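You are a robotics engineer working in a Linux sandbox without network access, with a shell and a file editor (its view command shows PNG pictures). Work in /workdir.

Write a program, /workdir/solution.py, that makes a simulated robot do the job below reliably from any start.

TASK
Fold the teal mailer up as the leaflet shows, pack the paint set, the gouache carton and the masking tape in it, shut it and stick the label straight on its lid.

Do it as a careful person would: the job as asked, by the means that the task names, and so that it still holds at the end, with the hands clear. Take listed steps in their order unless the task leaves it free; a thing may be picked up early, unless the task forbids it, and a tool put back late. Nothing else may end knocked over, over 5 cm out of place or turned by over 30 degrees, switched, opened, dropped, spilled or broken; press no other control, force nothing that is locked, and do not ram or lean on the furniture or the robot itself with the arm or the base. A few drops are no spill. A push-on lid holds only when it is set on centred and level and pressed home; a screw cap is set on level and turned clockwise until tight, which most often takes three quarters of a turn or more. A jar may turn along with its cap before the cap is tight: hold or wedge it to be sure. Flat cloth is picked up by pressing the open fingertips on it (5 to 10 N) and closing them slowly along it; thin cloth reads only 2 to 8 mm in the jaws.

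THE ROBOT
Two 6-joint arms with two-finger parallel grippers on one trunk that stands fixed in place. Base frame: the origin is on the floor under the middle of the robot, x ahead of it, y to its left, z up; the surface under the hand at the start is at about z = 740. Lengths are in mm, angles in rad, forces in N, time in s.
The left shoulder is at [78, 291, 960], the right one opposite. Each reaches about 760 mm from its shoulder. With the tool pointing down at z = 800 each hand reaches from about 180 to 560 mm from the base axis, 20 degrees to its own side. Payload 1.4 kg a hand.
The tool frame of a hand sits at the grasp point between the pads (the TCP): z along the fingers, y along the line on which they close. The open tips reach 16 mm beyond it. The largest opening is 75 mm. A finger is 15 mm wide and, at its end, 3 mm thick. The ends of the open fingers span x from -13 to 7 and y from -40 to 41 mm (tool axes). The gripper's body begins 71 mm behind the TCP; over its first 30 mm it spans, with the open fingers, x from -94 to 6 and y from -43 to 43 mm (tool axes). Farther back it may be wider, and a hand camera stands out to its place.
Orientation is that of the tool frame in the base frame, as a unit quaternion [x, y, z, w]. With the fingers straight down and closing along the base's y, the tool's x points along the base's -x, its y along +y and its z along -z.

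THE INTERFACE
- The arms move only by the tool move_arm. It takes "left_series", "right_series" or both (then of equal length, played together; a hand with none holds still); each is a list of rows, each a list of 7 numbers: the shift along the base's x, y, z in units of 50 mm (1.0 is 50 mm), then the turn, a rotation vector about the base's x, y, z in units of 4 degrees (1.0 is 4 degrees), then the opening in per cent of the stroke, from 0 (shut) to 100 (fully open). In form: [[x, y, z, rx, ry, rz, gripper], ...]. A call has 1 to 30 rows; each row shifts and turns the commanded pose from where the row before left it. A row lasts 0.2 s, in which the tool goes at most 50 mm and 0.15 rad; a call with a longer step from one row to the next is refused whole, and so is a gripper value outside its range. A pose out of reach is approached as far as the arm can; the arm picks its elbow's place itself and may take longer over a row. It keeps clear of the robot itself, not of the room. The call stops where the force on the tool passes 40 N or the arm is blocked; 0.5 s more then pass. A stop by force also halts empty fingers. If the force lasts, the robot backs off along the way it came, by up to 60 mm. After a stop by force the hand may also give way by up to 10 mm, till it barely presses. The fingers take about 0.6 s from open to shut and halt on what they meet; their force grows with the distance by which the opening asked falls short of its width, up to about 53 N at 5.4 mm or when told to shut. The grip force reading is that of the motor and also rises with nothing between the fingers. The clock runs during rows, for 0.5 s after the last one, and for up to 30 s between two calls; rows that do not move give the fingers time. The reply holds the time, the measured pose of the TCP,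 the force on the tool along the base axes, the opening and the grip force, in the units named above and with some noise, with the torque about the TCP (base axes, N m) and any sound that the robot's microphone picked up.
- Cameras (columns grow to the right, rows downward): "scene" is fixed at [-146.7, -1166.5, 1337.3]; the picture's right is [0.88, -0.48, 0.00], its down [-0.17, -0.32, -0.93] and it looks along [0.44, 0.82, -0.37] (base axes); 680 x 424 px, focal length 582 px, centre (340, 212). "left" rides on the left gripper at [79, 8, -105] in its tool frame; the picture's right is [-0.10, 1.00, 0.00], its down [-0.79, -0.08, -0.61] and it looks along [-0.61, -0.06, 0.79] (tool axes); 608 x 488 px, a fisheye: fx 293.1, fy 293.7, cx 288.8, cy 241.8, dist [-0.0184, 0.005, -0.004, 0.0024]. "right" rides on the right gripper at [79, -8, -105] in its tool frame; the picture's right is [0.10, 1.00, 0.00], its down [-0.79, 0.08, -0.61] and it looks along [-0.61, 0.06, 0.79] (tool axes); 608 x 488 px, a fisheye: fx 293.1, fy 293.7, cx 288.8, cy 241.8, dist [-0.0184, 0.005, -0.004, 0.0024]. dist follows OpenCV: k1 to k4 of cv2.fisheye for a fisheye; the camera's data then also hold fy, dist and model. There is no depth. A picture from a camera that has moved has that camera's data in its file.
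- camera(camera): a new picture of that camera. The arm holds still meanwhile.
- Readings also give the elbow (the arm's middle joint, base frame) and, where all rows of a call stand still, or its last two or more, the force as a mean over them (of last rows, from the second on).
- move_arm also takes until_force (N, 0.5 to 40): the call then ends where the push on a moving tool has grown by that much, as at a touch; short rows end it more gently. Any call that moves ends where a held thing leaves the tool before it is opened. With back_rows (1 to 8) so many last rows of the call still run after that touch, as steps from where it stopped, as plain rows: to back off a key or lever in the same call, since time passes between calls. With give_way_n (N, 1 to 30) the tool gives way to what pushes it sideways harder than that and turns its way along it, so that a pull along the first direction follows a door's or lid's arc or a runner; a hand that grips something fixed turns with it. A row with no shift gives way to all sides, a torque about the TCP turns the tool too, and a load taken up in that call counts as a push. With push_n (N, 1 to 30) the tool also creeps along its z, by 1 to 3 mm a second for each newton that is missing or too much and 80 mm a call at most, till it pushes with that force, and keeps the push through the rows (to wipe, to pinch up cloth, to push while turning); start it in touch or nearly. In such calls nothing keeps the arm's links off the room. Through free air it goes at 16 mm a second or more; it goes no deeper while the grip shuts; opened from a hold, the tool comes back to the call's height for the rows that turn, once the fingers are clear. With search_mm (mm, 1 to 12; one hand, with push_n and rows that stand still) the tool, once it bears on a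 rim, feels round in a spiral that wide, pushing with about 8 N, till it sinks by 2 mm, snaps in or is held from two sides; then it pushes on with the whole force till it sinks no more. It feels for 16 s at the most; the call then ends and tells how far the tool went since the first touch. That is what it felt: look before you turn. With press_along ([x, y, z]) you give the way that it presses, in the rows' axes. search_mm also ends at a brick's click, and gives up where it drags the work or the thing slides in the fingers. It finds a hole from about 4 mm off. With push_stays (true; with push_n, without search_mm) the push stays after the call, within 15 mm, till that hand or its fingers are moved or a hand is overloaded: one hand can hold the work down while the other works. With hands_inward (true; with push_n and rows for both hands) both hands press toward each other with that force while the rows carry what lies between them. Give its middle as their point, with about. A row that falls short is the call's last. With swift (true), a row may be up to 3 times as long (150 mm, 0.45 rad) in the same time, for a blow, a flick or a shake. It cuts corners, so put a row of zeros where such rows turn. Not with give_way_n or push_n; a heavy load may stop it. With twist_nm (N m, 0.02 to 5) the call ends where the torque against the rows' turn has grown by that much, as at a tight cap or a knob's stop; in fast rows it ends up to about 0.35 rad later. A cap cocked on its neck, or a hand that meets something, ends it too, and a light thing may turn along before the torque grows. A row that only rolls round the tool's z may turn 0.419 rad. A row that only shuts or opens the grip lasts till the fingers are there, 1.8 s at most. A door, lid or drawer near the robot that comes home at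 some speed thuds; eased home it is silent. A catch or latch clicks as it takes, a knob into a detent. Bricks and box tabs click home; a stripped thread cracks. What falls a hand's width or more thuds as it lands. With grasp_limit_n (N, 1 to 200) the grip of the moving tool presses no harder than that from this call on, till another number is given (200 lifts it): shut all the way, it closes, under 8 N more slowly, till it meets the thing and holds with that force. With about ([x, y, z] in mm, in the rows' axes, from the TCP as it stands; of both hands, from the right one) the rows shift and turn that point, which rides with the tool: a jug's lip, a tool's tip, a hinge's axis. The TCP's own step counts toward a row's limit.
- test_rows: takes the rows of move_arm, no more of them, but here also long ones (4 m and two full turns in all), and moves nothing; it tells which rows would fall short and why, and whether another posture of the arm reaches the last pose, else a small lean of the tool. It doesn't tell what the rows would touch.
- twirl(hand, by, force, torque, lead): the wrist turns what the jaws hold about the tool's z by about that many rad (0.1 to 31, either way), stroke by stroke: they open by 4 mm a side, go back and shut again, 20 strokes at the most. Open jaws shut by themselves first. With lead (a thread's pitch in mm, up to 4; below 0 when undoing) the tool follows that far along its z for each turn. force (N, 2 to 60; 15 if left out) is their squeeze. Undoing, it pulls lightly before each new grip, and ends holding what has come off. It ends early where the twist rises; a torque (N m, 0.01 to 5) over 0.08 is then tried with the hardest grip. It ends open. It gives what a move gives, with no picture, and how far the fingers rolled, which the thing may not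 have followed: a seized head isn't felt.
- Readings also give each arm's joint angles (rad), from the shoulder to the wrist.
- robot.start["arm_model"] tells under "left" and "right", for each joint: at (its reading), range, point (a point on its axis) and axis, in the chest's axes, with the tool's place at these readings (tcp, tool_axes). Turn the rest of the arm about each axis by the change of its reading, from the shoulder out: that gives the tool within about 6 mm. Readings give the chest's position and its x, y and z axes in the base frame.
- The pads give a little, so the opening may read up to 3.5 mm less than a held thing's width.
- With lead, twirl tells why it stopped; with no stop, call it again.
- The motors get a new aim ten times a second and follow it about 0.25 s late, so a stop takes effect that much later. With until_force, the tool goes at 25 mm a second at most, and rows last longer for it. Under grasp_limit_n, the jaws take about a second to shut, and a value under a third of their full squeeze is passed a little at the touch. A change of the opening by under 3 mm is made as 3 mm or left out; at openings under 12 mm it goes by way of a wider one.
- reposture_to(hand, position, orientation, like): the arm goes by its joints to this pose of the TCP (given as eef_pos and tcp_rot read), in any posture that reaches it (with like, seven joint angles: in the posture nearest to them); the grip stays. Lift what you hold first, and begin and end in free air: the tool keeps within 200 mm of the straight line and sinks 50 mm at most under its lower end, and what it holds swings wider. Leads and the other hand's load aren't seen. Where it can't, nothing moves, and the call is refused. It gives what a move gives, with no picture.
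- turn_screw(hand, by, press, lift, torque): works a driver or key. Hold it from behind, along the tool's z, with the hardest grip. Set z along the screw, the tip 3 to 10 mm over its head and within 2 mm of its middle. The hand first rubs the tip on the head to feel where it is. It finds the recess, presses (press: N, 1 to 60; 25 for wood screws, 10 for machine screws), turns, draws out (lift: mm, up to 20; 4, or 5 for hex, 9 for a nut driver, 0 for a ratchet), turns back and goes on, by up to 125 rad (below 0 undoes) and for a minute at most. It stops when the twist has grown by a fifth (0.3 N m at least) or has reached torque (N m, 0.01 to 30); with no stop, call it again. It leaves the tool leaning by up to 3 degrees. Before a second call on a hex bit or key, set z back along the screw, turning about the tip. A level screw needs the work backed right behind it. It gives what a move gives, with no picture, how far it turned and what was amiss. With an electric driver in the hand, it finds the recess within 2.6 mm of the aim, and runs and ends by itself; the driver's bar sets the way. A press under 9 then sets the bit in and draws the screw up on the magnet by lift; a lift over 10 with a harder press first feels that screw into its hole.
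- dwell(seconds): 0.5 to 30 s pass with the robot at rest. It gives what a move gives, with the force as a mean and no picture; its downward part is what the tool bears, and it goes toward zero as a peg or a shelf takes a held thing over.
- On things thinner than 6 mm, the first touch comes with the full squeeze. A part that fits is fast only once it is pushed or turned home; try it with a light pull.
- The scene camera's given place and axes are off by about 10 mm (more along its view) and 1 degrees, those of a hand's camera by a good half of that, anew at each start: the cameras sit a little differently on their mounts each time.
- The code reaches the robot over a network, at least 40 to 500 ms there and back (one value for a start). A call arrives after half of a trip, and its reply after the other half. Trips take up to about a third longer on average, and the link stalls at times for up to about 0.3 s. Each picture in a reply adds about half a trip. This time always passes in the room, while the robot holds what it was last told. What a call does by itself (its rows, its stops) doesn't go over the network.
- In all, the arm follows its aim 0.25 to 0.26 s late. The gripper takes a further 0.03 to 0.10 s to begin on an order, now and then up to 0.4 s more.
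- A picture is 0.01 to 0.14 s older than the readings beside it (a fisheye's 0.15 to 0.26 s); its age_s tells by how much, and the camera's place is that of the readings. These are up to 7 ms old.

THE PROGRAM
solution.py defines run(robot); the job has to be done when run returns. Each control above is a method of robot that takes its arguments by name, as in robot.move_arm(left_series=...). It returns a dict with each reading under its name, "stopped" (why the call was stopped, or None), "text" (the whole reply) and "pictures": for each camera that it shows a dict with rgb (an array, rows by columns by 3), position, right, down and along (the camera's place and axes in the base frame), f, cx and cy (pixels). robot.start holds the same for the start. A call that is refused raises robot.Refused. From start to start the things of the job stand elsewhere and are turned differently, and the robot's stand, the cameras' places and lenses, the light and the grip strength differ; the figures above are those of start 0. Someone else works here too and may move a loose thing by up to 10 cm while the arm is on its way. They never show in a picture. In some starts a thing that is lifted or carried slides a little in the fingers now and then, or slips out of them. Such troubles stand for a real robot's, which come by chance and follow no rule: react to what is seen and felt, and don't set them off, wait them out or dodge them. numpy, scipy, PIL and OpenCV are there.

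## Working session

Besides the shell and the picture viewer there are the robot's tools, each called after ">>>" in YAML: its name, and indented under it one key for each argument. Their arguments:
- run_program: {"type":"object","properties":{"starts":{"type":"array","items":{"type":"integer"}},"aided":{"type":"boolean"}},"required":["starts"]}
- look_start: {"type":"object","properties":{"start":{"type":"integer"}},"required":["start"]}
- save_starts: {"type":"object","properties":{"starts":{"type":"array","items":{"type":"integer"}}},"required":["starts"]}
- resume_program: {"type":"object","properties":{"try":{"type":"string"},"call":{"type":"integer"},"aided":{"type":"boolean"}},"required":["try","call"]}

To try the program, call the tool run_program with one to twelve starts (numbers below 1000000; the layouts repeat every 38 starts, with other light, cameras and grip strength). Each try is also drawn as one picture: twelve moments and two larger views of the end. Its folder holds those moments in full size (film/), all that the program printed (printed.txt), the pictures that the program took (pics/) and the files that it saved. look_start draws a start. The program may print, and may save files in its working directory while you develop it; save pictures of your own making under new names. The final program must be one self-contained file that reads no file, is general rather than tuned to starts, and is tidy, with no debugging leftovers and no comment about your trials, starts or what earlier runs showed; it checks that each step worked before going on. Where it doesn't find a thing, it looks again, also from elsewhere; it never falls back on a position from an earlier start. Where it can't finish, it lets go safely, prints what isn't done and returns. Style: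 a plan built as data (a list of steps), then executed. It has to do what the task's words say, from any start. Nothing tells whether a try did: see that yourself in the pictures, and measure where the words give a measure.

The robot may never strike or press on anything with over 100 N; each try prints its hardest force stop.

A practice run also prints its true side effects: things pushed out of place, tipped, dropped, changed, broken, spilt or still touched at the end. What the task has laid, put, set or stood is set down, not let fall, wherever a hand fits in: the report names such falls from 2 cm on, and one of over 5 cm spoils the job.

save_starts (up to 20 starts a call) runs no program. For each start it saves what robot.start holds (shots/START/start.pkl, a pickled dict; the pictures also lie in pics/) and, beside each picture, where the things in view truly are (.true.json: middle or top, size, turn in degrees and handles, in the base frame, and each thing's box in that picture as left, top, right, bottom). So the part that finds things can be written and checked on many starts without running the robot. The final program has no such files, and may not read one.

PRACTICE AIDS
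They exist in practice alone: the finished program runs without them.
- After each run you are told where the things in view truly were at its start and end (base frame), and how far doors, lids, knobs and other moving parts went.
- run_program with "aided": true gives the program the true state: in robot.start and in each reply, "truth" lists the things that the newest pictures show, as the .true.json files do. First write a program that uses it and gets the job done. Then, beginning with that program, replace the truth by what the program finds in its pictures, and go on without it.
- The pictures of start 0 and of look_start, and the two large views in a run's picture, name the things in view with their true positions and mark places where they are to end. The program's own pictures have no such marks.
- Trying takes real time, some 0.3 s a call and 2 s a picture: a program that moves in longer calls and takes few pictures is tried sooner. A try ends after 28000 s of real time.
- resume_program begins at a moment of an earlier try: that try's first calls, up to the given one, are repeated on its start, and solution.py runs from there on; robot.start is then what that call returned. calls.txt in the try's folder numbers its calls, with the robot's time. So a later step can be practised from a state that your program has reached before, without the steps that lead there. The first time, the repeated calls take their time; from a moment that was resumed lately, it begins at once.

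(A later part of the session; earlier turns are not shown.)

```bash
cd /workdir/v2; cat c1.py c2.py
```

```text
"""Folds a roll-end mailer, packs it, shuts it and labels it.

Lengths are in mm, forces in N, joint angles in rad and all other angles in degrees.
The mailer's frame has its origin under the middle of the base, x to the right and y to the back wall.
"""
import math

import cv2
import numpy as np
from numpy.linalg import inv, norm
from scipy.optimize import least_squares
from scipy.spatial.transform import Rotation

TABLE = 740.0
X, Y, Z = np.eye(3)
ZERO = np.zeros(3)


class Trouble(Exception):
    """Something did not go as it should."""


# ---------------------------------------------------------------- geometry

def unit(v):
    return np.asarray(v, float) / norm(v)


def sin(degrees):
    return math.sin(math.radians(degrees))


def cos(degrees):
    return math.cos(math.radians(degrees))


def bearing(degrees):
    return np.array([cos(degrees), sin(degrees), 0.0])


def wrap(degrees):
    return (degrees + 180) % 360 - 180


def from_rotvec(v):
    return cv2.Rodrigues(np.array(v, float))[0]


def to_rotvec(R):
    return cv2.Rodrigues(np.ascontiguousarray(R))[0].ravel()


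def turn(axis, degrees):
    return from_rotvec(unit(axis) * math.radians(degrees))


def pose(p, R=np.eye(3)):
    T = np.eye(4)
    T[:3, :3], T[:3, 3] = R, p
    return T


def about(p, R):
    """The turn R about the point p."""
    return pose(p - R @ p, R)


def on_table(x, y, yaw):
    return pose([x, y, TABLE], turn(Z, yaw))


def yaw_of(T):
    return math.degrees(math.atan2(T[1, 0], T[0, 0]))


def apply(T, points):
    return np.asarray(points, float) @ T[:3, :3].T + T[:3, 3]


def shifted(T, d):
    return pose(T[:3, 3] + d, T[:3, :3])


def nudged(T, x):
    """T moved along its own axes by x[:3] and turned about them by x[3:6] degrees."""
    return T @ pose(x[:3], from_rotvec(np.radians(x[3:6])))


def difference(A, B):
    """The shift and the rotation vector that take B to A."""
    return A[:3, 3] - B[:3, 3], to_rotvec(A[:3, :3] @ B[:3, :3].T)


def blend(A, B, t):
    d, w = difference(B, A)
    return pose(A[:3, 3] + d * t, from_rotvec(w * t) @ A[:3, :3])


def aim(toward, tilt, camera):
    """Tool axes: fingers down with the hand camera on one bearing, then tilted to point toward another."""
    x = bearing(camera)
    return turn(np.cross(bearing(toward), Z), tilt) @ np.c_[x, np.cross(-Z, x), -Z]


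class Picture:
    """A picture with the lens and the pose of the camera that took it."""

    def __init__(self, data):
        self.rgb = data['rgb']
        self.focal = np.array([data['f'], data.get('fy', data['f'])])
        self.centre = np.array([data['cx'], data['cy']])
        self.fisheye = np.array(data['dist']) if data.get('model') == 'fisheye' else None
        axes = np.c_[data['right'], data['down'], data['along']]
        self.pose = pose(data['position'], Rotation.from_matrix(axes).as_matrix())

    def stretch(self, angle):
        return np.polyval(np.r_[self.fisheye[::-1], 1], np.minimum(angle ** 2, 2.5))

    def project(self, points, T=None):
        T = self.pose if T is None else T
        p = (np.asarray(points, float) - T[:3, 3]) @ T[:3, :3]
        if self.fisheye is None:
            return p[..., :2] / np.maximum(p[..., 2:], 1.0) * self.focal + self.centre
        r = norm(p[..., :2], axis=-1, keepdims=True) + 1e-9
        angle = np.arctan2(r, p[..., 2:])
        return p[..., :2] / r * angle * self.stretch(angle) * self.focal + self.centre

    def on_level(self, pixels, z):
        """Where the rays through these pixels meet the height z."""
        x = (np.asarray(pixels, float) - self.centre) / self.focal
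        angle = r = norm(x, axis=-1, keepdims=True) + 1e-9
        for _ in range(5):
            angle = np.arctan(r) if self.fisheye is None else r / self.stretch(angle)
        rays = np.concatenate([x / r * np.sin(angle), np.cos(angle)], -1) @ self.pose[:3, :3].T
        return self.pose[:3, 3] + rays * (z - self.pose[2, 3]) / rays[..., 2:]

    def sample(self, pixels):
        """Colours at a two-dimensional array of pixels; black outside the picture."""
        uv = np.asarray(pixels, np.float32)
        return cv2.remap(self.rgb.astype(np.float32), uv[..., 0], uv[..., 1], cv2.INTER_LINEAR)


# ---------------------------------------------------------------- the arms

JOINTS = [0, 1, 3, 4, 5, 6]                                     # the readings that belong to real joints
STIFFNESS = np.array([80, 80, 80, 10, 10, 10]) * 1000.0         # of the motors, N mm a radian
FLEX = np.array([0.14, 0.14, 0.14, 0.07, 0.07, 0.02])           # unread give, as a share of the motors' give
STICTION = np.radians([0.14, 0.33, 0.27, 0.25, 0.24, 0.16])     # how far a moving joint trails its command
TIP = np.array([-2.0, 0.0, 15.0])                               # the middle of the shut fingertips, tool axes
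OPEN_TIPS = np.array([[5.5, -39.0, 15.0], [5.5, 39.6, 15.0]])   # their corners as the hand camera sees them open
OPEN = 75.0


class Arm:
    """One arm: its fitted kinematics, its latest readings and what it was last told."""

    def __init__(self, start, name):
        self.name, self.side = name, 1 if name == 'left' else -1
        model = start['arm_model'][name]
        chest = pose(start['chest position'], np.array(start['chest axes']).T)
        self.rest = np.array(model['at'])[JOINTS]
        self.limits = np.array(model['range'])[JOINTS].T
        self.points = apply(chest, model['point'])[JOINTS]
        self.axes = np.array([unit(chest[:3, :3] @ model['axis'][j]) for j in JOINTS])
        self.tool = chest @ pose(model['tcp'], Rotation.from_matrix(np.array(model['tool_axes']).T).as_matrix())
        self.read(start)
        self.given_mount = inv(self.reading) @ Picture(start['pictures'][name]).pose
        self.trim, self.lead = np.zeros(6), np.zeros(6)
        self.point, self.grip = TIP, min(self.width, OPEN)
        self.forget_commands()
        self.adopt(np.zeros(18))

    def read(self, reply):
        axes = Rotation.from_quat(reply[self.name + '_tcp_rot']).as_matrix()
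        self.reading = pose(reply[self.name + '_eef_pos'], axes)
        self.q = np.array(reply[self.name + '_joint angles'])[JOINTS]
        self.width = reply[self.name + '_grip_width']

    def forget_commands(self):
        self.sent, self.target = self.reading, self.q
        self.push, self.bend = ZERO, np.zeros(6)

    def adopt(self, fit):
        """Takes on joint offsets (6), a shift and a turn of the whole arm (6) and of its camera (6)."""
        self.fit, self.offsets = fit, np.radians(fit[:6])
        self.stand = shifted(about(self.points[0], from_rotvec(np.radians(fit[9:12]))), fit[6:9])
        self.mount = nudged(self.given_mount, fit[12:])

    def nominal(self, q):
        """The tool pose, joint points and joint axes that the controller reckons with."""
        T, points, axes = np.eye(4), [], []
        for point, axis, angle in zip(self.points, self.axes, q - self.rest):
            points.append(apply(T, point))
            axes.append(T[:3, :3] @ axis)
            T = T @ about(point, from_rotvec(axis * angle))
        return T @ self.tool, np.array(points), np.array(axes)

    def actual(self, q):
        """The real tool pose at these readings, with the offsets and the sag, and its Jacobian."""
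        T, points, axes = self.nominal(q)
        places = np.array([points[1:3].mean(0), points[2:4].mean(0), points[4], apply(T, [-35, 0, -110])])
        weights = np.array([12, 12, 4.4, 11]) * (np.array([1, 2, 3, 5]) >= np.arange(6)[:, None])
        moments = np.cross(weights @ places - weights.sum(1)[:, None] * points, -Z)
        T, points, axes = self.nominal(q + self.offsets + (moments * axes).sum(1) * FLEX / STIFFNESS)
        return self.stand @ T, np.r_[np.cross(axes, T[:3, 3] - points).T, axes.T]

    def solve(self, T, q, lever=200.0, margin=0.0):
        """Joint angles near q that bring the real tool to T, and the distance left."""
        low, high = self.limits[0] + margin, self.limits[1] - margin
        scale = np.repeat([1, lever], 3)
        for _ in range(50):
            now, J = self.actual(q)
            error, J = np.concatenate(difference(T, now)) * scale, J * scale[:, None]
            if norm(error) < 0.05:
                break
            for _ in range(2):
                step = np.linalg.solve(J.T @ J + 25 * np.eye(6), J.T @ error)
                J = J * ~((q <= low) & (step < 0) | (q >= high) & (step > 0))
            if np.abs(step).max() < 1e-4:
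                break
            q = np.clip(q + step * min(1, 0.4 / np.abs(step).max()), low, high)
        return q, norm(error)

    def reaches(self, T, margin=0.15):
        q, left = self.solve(T, self.rest, margin=margin)
        return left < 1 and q[2] > 0.55

    def loaded(self):
        """The joint readings with the give that the present load adds to them unread."""
        return self.q + FLEX * (self.q - self.target - self.bend)

    def now(self):
        return self.actual(self.loaded())[0]

    def goal(self):
        return self.actual(self.target)[0]

    def point_jacobian(self, q):
        T, J = self.actual(q)
        return J[:3] + np.cross(J[3:].T, T[:3, :3] @ self.point).T

    def give(self):
        """The compliance at the working point, mm a newton, in base axes."""
        J = self.point_jacobian(self.target)
        return J * (1 + FLEX) / STIFFNESS @ J.T

    def command(self, q, push):
        """The pose to ask for so that the joints end at q while the working point pushes with this force."""
        bend = self.point_jacobian(q).T @ push * (1 + FLEX) / STIFFNESS
        self.lead = np.clip(self.lead + (q + bend - self.target - self.bend) / 0.002, -1, 1)
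        self.target, self.bend, self.push = q, bend, push
        return self.nominal(q + bend + self.trim + STICTION * self.lead)[0]

    def row(self, T, push):
        """One row of move_arm toward the real pose T."""
        q, left = self.solve(T, self.target)
        if left > 5:
            raise Trouble(f'the {self.name} hand cannot reach {T[:3, 3].round()}')
        d, w = difference(self.command(q, push), self.sent)
        if norm(d) < 0.1 and norm(w) < 1e-3:
            d = w = ZERO
        d, w = d * 49.5 / max(norm(d), 49.5), w * 0.148 / max(norm(w), 0.148)
        self.sent = pose(self.sent[:3, 3] + d, from_rotvec(w) @ self.sent[:3, :3])
        return [float(v) for v in (*d / 50, *np.degrees(w) / 4, 100 * self.grip / OPEN)]


def rows_needed(A, f, B, g, step):
    """How many rows take a tool from pose A and push f to B and g; it slows down where it comes into touch."""
    d, w = difference(B, A)
    most = (min(step, 3.5), 0.13, 1) if g.any() and not f.any() else (step, min(0.13, step / 120), 3)
    return max(1, math.ceil(max(norm(v) / m for v, m in zip((d, w, g - f), most)) - 0.01))


class Rig:
    """Both arms and the cameras."""

    def __init__(self, robot):
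        self.robot = robot
        self.left, self.right = self.arms = [Arm(robot.start, name) for name in ('left', 'right')]

    def move(self, ways, step=30, rest=0, **options):
        """Plays ways {arm: [(pose, push), ...]} together, step mm a row, then stands for some rows."""
        stops = {arm: [(arm.goal(), arm.push)] + way for arm, way in ways.items()}
        dense = {arm: [] for arm in ways}
        for k in range(1, max(map(len, stops.values()))):
            legs = {arm: (way[min(k, len(way)) - 1], way[min(k, len(way) - 1)]) for arm, way in stops.items()}
            n = max(rows_needed(*first, *last, step) for first, last in legs.values())
            for arm, ((A, f), (B, g)) in legs.items():
                dense[arm] += [(blend(A, B, t), f + (g - f) * t) for t in np.arange(1, n + 1) / n]
        dense = {arm: way + way[-1:] * rest for arm, way in dense.items()}
        for first in range(0, max(map(len, dense.values())), 30):
            rows = {arm.name + '_series': [arm.row(*stop) for stop in way[first:first + 30]]
                    for arm, way in dense.items()}
            self.send(rows, options)

    def send(self, rows, options):
        reply = self.robot.move_arm(**rows, **options)
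        for arm in self.arms:
            arm.read(reply)
        if reply['stopped'] or 'out of reach' in reply['text']:
            for arm in self.arms:
                if reply['stopped'] or arm.name + ' hand out of reach' in reply['text']:
                    arm.forget_commands()
            raise Trouble(f"a move was cut short: {reply['stopped'] or 'out of reach'}")

    def travel(self, arm, poses):
        """Takes a free hand straight through these poses, turning it as its joints allow."""
        way, q = [], arm.target
        for T in poses:
            goal = arm.solve(T, arm.rest, lever=40, margin=0.03)[0]
            start = arm.actual(q)[0]
            d, w = difference(arm.actual(goal)[0], start)
            n = math.ceil(max(norm(d) / 36, norm(w) / 0.11, np.abs(goal - q).max() / 0.15, 0.1))
            for t in np.arange(1, n + 1) / n:
                between = q + (goal - q) * t
                straight = pose(start[:3, 3] + d * t, arm.actual(between)[0][:3, :3])
                way.append((arm.actual(arm.solve(straight, between, lever=40, margin=0.03)[0])[0], ZERO))
            q = goal
        self.move({arm: way}, step=42, rest=1)

    def look(self, arm):
        picture = Picture(self.robot.camera(camera=arm.name)['pictures'][arm.name])
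        picture.pose = arm.now() @ arm.mount
        return picture


class Hand:
    """An arm that works in the frame of a thing; with mirror -1 that frame's x is read the other way round."""

    def __init__(self, rig, arm, thing, mirror=1):
        self.rig, self.arm, self.thing = rig, arm, thing
        self.flip, self.flip_tool = np.diag([mirror, 1.0, 1.0]), np.diag([1.0, mirror, 1.0])
        self.work_with(TIP)

    def work_with(self, point):
        """Makes this point of the tool the one that places and pushes refer to."""
        self.point, self.arm.point = np.array(point, float), self.flip_tool @ point

    def axes(self):
        return self.thing.frame[:3, :3] @ self.flip

    def pose(self, p, R):
        return pose(self.thing.frame[:3, 3] + self.axes() @ (p - R @ self.point), self.axes() @ R @ self.flip_tool)

    def local(self, T):
        """The working point and the tool axes of a tool pose."""
        R = self.axes().T @ T[:3, :3] @ self.flip_tool
        return self.axes().T @ (T[:3, 3] - self.thing.frame[:3, 3]) + R @ self.point, R

    def tip(self):
        return self.local(self.arm.now())[0]

    def goal(self):
        return self.local(self.arm.goal())

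    def way(self, *stops):
        """Stops are (place, tool axes) or (place, tool axes, push)."""
        return {self.arm: [(self.pose(np.array(p, float), R), self.axes() @ (push[0] if push else ZERO))
                           for p, R, *push in stops]}

    def move(self, *stops, step=20, rest=0, grip=None, **options):
        if grip is not None:
            self.arm.grip = grip
        self.rig.move(self.way(*stops), step, rest, **options)

    def push(self, force, **options):
        self.move((*self.goal(), np.array(force, float)), **{'rest': 1, **options})

    def go(self, p, R, over=0, back=30, grip=None):
        """Rises to a height, crosses over, and comes in along the fingers."""
        if grip is not None:
            self.arm.grip = grip
        start, near = self.arm.goal(), self.pose(p - R[:, 2] * back, R)
        z = max(start[2, 3], near[2, 3], TABLE + over)
        self.rig.travel(self.arm, [shifted(T, Z * (z - T[2, 3])) for T in (start, near)] + [near])
        if back:
            self.move((p, R), step=12, rest=1)

    def withdraw(self, distance):
        """Eases off and backs out along the fingers."""
        p, R = self.goal()
        self.move((p, R), (p - R[:, 2] * distance, R), step=15)

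    def sweep(self, stops, force, most, step=20):
        """Follows stops (place, tool axes, direction), pushing that way as hard as it takes; gives force and lag."""
        give = self.axes().T @ self.arm.give() @ self.axes()
        for k, (p, R, d) in enumerate(stops + stops[-1:] * 3):
            self.move((p, R, force * d), step=step)
            lag = (p - self.tip()) @ d
            if k >= len(stops) - 1 and (lag < 2 or force == most):
                break
            force = min(most, max(0, force + np.clip(lag / (d @ give @ d), -2, 3)))
        return force, lag
```

```bash
cd /workdir/v2; cat c3.py c4.py c5.py
```

```text
# ---------------------------------------------------------------- the mailer

BOARD = 3.0
SIDES = (1, -1)


def die_cut():
    """name: (parent, a point of the crease, the way from the crease to the free edge, outline), lying flat."""
    def whole(half):
        return half + [(-x, y) for x, y in half[::-1]]

    notch = [(5.5, -101.6), (9.5, -105.5), (10.9, -111)]
    panels = {
        'base': (None, None, None, whole([(93.2, -56.5), (93.2, 56.5)])),
        'front': ('base', (0, -56.5), (0, -1), whole(notch + [(89.9, -111), (89.9, -56.5)])),
        'back': ('base', (0, 56.5), (0, 1), whole([(89.9, 56.5), (89.9, 111.7)])),
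        'lid': ('back', (0, 111.7), (0, 1), whole([(82, 111.7), (82, 221)])),
        'flap': ('lid', (0, 221), (0, 1), whole([(77, 221), (77, 248), (74.5, 258), (68.5, 264), (60, 267.5)])),
    }
    ear = [(89.9, 59), (137.7, 59), (141.9, 63.5), (141.9, 93.3), (117.5, 107.3), (89.9, 109.4)]
    wing = [(82, 113), (89.9, 115.5), (103, 123), (112, 133.5), (127.5, 159.5), (127.5, 198), (82, 213.5)]
    for s in SIDES:
        for name, parent, outline in (
                ('front ear', 'front', [(x, -y) for x, y in ear]), ('back ear', 'back', ear), ('wing', 'lid', wing),
                ('outer', 'base', [(93.2, -57), (148.3, -57), (148.3, 57), (93.2, 57)]),
                ('top', ('outer', s), [(148.3, -53.8), (155.1, -53.8), (155.1, 53.8), (148.3, 53.8)]),
                ('inner', ('top', s), [(155.1, -53.8), (208, -50.4), (208, 50.4), (155.1, 53.8)])):
            panels[name, s] = (parent, (s * outline[0][0], 0), (s, 0), [(s * x, y) for x, y in outline])
    return panels


PANELS = die_cut()


def panel_pose(name, angles):
    """Carries points of the flat blank to where they lie with the creases at these angles."""
    parent, point, out, _ = PANELS[name]
    if parent is None:
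        return np.eye(4)
    crease = about(np.r_[point, BOARD / 2], turn((out[1], -out[0], 0), angles.get(name, 0)))
    return panel_pose(parent, angles) @ crease


def rim(outline, step=6.0):
    """Points round an outline, and for each the way on and whether it lies well inside a straight edge."""
    points, ways, plain = [], [], []
    for a, b in zip(np.array(outline, float), np.roll(outline, -1, 0)):
        n = math.ceil(norm(b - a) / step)
        points += [np.r_[a + (b - a) * k / n, 0] for k in range(n)]
        ways += [np.r_[unit(b - a), 0]] * n
        plain += [False] + [True] * (n - 1)
    return np.array(points), np.array(ways), np.array(plain)


RIMS = {name: rim(panel[3]) for name, panel in PANELS.items()}


def colours(rgb):
    """Which of these colours are the mailer's teal, and which the table's wood."""
    r, g, b = np.moveaxis(np.asarray(rgb, np.float32), -1, 0)
    teal = ((g - r) / (g + r + 20) > 0.14) & (g > 0.72 * b)
    return teal, ((r - b) / (r + b + 20) > 0.06) & (r > 70)


def cover(picture, T, angles, zoom=1):
    """The part of a picture that the mailer covers, seen from the pose T in its frame."""
    mask = np.zeros(np.array(picture.rgb.shape[:2]) * zoom, np.uint8)
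    for name, (points, _, _) in RIMS.items():
        P = panel_pose(name, angles)
        for z in np.linspace(0, BOARD, 1 + 2 * zoom):
            uv = (picture.project(apply(P, points + Z * z), T) + 0.5) * zoom - 0.5
            cv2.fillPoly(mask, [np.clip(uv * 16, -1e6, 1e6).round().astype(np.int32)], 1, shift=4)
    return mask


def silhouette(picture, T, angles):
    """Points of the panels that bound the mailer in a picture: {name: points}, their pixels and normals."""
    mask = cover(picture, T, angles, 2)

    def covered(uv):
        u, v = np.clip((uv * 2 + 0.5).round().astype(int), 0, np.array(mask.shape[::-1]) - 1).T
        return mask[v, u] > 0

    found, pixels, normals = {}, [], []
    for name, (points, ways, plain) in RIMS.items():
        P, points, ways = panel_pose(name, angles), points[plain], ways[plain]
        low, high = (picture.project(apply(P, points + Z * z), T) for z in (0, BOARD))
        along = picture.project(apply(P, points + ways), T) - low
        normal = along[:, ::-1] * [1, -1] / (norm(along, axis=1, keepdims=True) + 1e-9)
        points, low, high, normal = np.r_[points, points], np.r_[low, low], np.r_[high, high], np.r_[normal, -normal]
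        upper = ((high - low) * normal).sum(1, keepdims=True) > 0
        uv = np.where(upper, high, low)
        keep = covered(uv - 2.5 * normal) & ~covered(uv + 1.2 * normal) & ~covered(uv + 5 * normal)
        found[name] = (points + upper * Z * BOARD)[keep]
        pixels.append(uv[keep])
        normals.append(normal[keep])
    return found, np.concatenate(pixels), np.concatenate(normals)


def find_edges(picture, pixels, normals, reach):
    """How far along each normal teal gives way to the table, and whether it does."""
    t = np.arange(-reach - 4, reach + 4.01, 0.5)
    rgb = picture.sample(pixels[:, None] + t[:, None] * normals[:, None])
    (teal, wood), red = colours(rgb), rgb[..., 0]
    k, rows = np.arange(8, len(t) - 8), np.arange(len(pixels))
    rise = red[:, k + 1] + red[:, k + 2] - red[:, k - 1] - red[:, k - 2]
    rise *= (teal[:, k - 8] | teal[:, k - 5]) & wood[:, k + 6] & (red[:, k + 6] > 1.4 * red[:, k - 6])
    rise *= 1 - 0.3 * np.abs(t[k]) / reach
    best = rise.argmax(1) + 8
    near = red[rows[:, None], best[:, None] + np.arange(-6, 7)]
    low, high = near[:, :5].min(1, keepdims=True), near[:, -2:].mean(1, keepdims=True)
    share = np.clip((near - low) / np.maximum(high - low, 1), 0, 1)
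    return t[best] + 0.5 * (6.5 - share.sum(1)), rise.max(1) > 15


def fit_silhouette(pictures, frame, angles, free=(), slack=(1.0, 0.2), reaches=(24, 14, 8, 4, 2)):
    """Fits the mailer's frame and the free creases to pictures whose cameras may be off by slack (mm, degrees).

    Gives the frame, the angles, the cameras' poses in that frame and the number of edge points that agree.
    """
    spread = np.r_[30, 30, 8, [25] * len(free), np.tile(np.repeat(slack, 3), len(pictures))]
    x, errors = np.zeros(len(spread)), np.zeros(0)

    def state(x):
        F = nudged(frame, [x[0], x[1], 0, 0, 0, x[2]])
        bent = {**angles, **{name: angles.get(name, 0) + d for name, d in zip(free, x[3:])}}
        return F, bent, [inv(F) @ nudged(p.pose, d) for p, d in zip(pictures, x[3 + len(free):].reshape(-1, 6))]

    for reach in reaches:
        _, bent, cameras = state(x)
        matches = []
        for picture, T in zip(pictures, cameras):
            points, pixels, normals = silhouette(picture, T, bent)
            offsets, good = find_edges(picture, pixels, normals, reach) if len(pixels) else (pixels[:, 0], [])
            matches.append((points, pixels + normals * offsets[:, None], normals, good))

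        def misfit(x):
            _, bent, cameras = state(x)
            poses, out = {name: panel_pose(name, bent) for name in PANELS}, []
            for picture, T, (points, pixels, normals, good) in zip(pictures, cameras, matches):
                places = np.concatenate([apply(poses[name], p) for name, p in points.items()])
                out.append(((picture.project(places, T) - pixels) * normals).sum(1)[good])
            return np.concatenate(out)

        errors = misfit(x)
        if len(errors) < 12:
            break
        J = np.array([(misfit(x + 0.05 * e) - errors) / 0.05 for e in np.eye(len(x))]).T
        for _ in range(6):
            scale = max(0.5, 1.5 * np.median(np.abs(errors)))
            W = J.T / (1 + (errors / (2 * scale)) ** 2) / 4
            step = -np.linalg.solve(W @ J + np.diag(spread ** -2.0), W @ errors + x / spread ** 2)
            x, errors = x + step, errors + J @ step
    return (*state(x), int((np.abs(errors) < 1).sum()))


def find_blank(picture):
    """The flat blank's frame as one picture suggests it, by matching its shape to a view from above."""
    cell = 6.0
    xs, ys = np.arange(-100, 950, cell), np.arange(-650, 650, cell)
    grid = np.stack([*np.meshgrid(xs, ys), np.full((len(ys), len(xs)), TABLE)], -1)
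    teal, wood = colours(picture.sample(picture.project(grid)))
    votes, best = np.float32(teal) - np.float32(wood), (0, None)
    for yaw in range(0, 360, 4):
        shape = np.zeros((101, 101), np.float32)
        for points, _, _ in RIMS.values():
            cv2.fillPoly(shape, [((points @ turn(Z, yaw).T)[:, :2] / cell + 50).round().astype(np.int32)], 1)
        shape = 2 * shape - cv2.dilate(shape, np.ones((13, 13)))
        _, score, _, (i, j) = cv2.minMaxLoc(cv2.filter2D(votes, -1, shape, borderType=cv2.BORDER_CONSTANT))
        best = max(best, (score, on_table(xs[i], ys[j], yaw)), key=lambda b: b[0])
    return best[1]


def best_angle(picture, frame, angles, name, choices):
    """The angle of one crease at which the mailer covers the most teal and the least table in a picture."""
    teal, wood = colours(picture.rgb)
    votes, T = np.int8(teal) - np.int8(wood), inv(frame) @ picture.pose
    return max(choices, key=lambda angle: votes[cover(picture, T, {**angles, name: angle}) > 0].sum())


# ---------------------------------------------------------------- calibration

FIT_SPREAD = np.array([1.5, 2, 2, 4, 3, 3, 30, 30, 30, 0.5, 1, 0.5, 4, 4, 4, 1.5, 1.5, 1.5])

# Views of the blank: the hand's aim, then its place outward, inward and up from the blank's middle.
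SURVEY_VIEWS = [
    ((0, 0, 180), (-70, 0, 170)), ((0, 0, 180), (-120, -30, 120)), ((40, 35, 220), (0, 0, 110)),
    ((70, 40, 150), (-20, 20, 110)), ((0, 15, 110), (-20, 30, 110)), ((-70, 35, 200), (-30, 0, 110)),
    ((0, 20, 260), (-20, -30, 110)), ((50, 45, 290), (-10, 0, 110)), ((0, 30, 180), (30, 0, 100)),
]


class Survey:
    """Fits the kinematics of both arms to views of the blank, which may have been moved between them."""

    def __init__(self, rig):
        self.arms, self.views, self.frames = rig.arms, [], []
        self.first = [(arm.q, arm.reading[:3, 3]) for arm in self.arms]

    def add(self, arm, camera, frame, moved):
        """Takes in a view; camera is its pose in the blank's frame. Gives the blank's frame."""
        if moved or not self.frames:
            self.frames.append(frame)
        self.views.append((arm, arm.loaded(), camera, len(self.frames) - 1, arm.target + arm.trim - arm.q))
        x = np.concatenate([arm.fit for arm in self.arms] + [np.zeros(3 * len(self.frames))])
        self.frames = self.adopt(least_squares(self.misfit, x, loss='soft_l1', f_scale=2, max_nfev=12).x)
        return self.frames[-1]

    def adopt(self, x):
        for arm, fit in zip(self.arms, x[:36].reshape(2, 18)):
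            arm.adopt(fit)
        return [nudged(F, [a, b, 0, 0, 0, c]) for F, (a, b, c) in zip(self.frames, x[36:].reshape(-1, 3))]

    def misfit(self, x):
        frames, out = self.adopt(x), [x[:36] / np.tile(FIT_SPREAD, 2), x[36:] / 100]
        for arm, q, camera, k, _ in self.views:
            d, w = difference(arm.actual(q)[0], frames[k] @ camera @ inv(arm.mount))
            out += [d / 0.8, w * 330]
        out += [(arm.actual(q)[0][:3, 3] - p) / 10 for arm, (q, p) in zip(self.arms, self.first)]
        return np.concatenate(out)

    def trim(self, arm):
        """Makes up for the steady part of the joints' lag behind their commands."""
        views = [view for view in self.views if view[0] is arm][1:]
        jacobians = [arm.actual(view[1])[1] * np.repeat([1, 100], 3)[:, None] for view in views]
        normal = sum(J.T @ J for J in jacobians) + 100 ** 2 * np.eye(6)
        arm.trim = np.linalg.solve(normal, sum(J.T @ J @ view[4] for J, view in zip(jacobians, views)))


def shoulder(arm):
    """The foot of the axis that the arm swings about."""
    return np.r_[arm.points[0, :2], TABLE]


def heading(d):
    return math.degrees(math.atan2(d[1], d[0]))


def parking(arm):
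    return pose([270, arm.side * 330, TABLE + 220], aim(0, 0, 180))


# ---------------------------------------------------------------- the job

class Mailer:
    """Where the mailer is taken to lie, and how far each of its creases is taken to be bent."""

    def __init__(self):
        self.frame, self.angles = None, {}


class Job:
    def __init__(self, robot):
        self.rig, self.mailer = Rig(robot), Mailer()
        self.survey = Survey(self.rig)

    def hands(self, side):
        """The hand on this side of the mailer and the other one, in a frame that has that side at +x."""
        near, far = self.rig.arms[::-side]
        return Hand(self.rig, near, self.mailer, side), Hand(self.rig, far, self.mailer, side)

    def park(self, arm):
        start, end = arm.goal(), parking(arm)
        self.rig.travel(arm, [shifted(start, Z * max(0, TABLE + 150 - start[2, 3])), end])

    def view_blank(self, arm, picture):
        """Adds one picture of the flat blank to the survey."""
        known = sum(view[0] is arm for view in self.survey.views) >= 3
        frame, _, (camera,), count = fit_silhouette([picture], find_blank(picture), {}, (), (15, 3), (30, 20, 12, 6, 3, 2))
        if count >= 70:
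            before = self.mailer.frame
            moved = before is None or norm(apply(frame, CORNERS) - apply(before, CORNERS), axis=1).max() > (15 if known else 70)
            self.mailer.frame = self.survey.add(arm, camera, frame, moved)

    def calibrate(self):
        rig = self.rig
        for arm in rig.arms:
            self.view_blank(arm, rig.look(arm))
        if self.mailer.frame is None:
            raise Trouble('the blank is not to be seen')
        for arm, other in (rig.arms, rig.arms[::-1]):
            self.park(other)
            for (toward, tilt, camera), (out, inward, up) in SURVEY_VIEWS:
                middle = apply(self.mailer.frame, [0, 40, 0])
                middle[:2] = np.clip(middle[:2], [340, -130], [440, 130])
                way = heading(middle - shoulder(arm))
                T = pose(middle + bearing(way) * out + bearing(way - 90 * arm.side) * inward + Z * up,
                         aim(way - arm.side * toward, tilt, way - arm.side * camera))
                for _ in range(10):
                    if not arm.reaches(T):
                        T = shifted(T, -15 * bearing(way))
                rig.travel(arm, [T])
                self.view_blank(arm, rig.look(arm))
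            self.survey.trim(arm)


CORNERS = np.array([[-208, 0, 0], [208, 0, 0], [0, 267, 0]])
```

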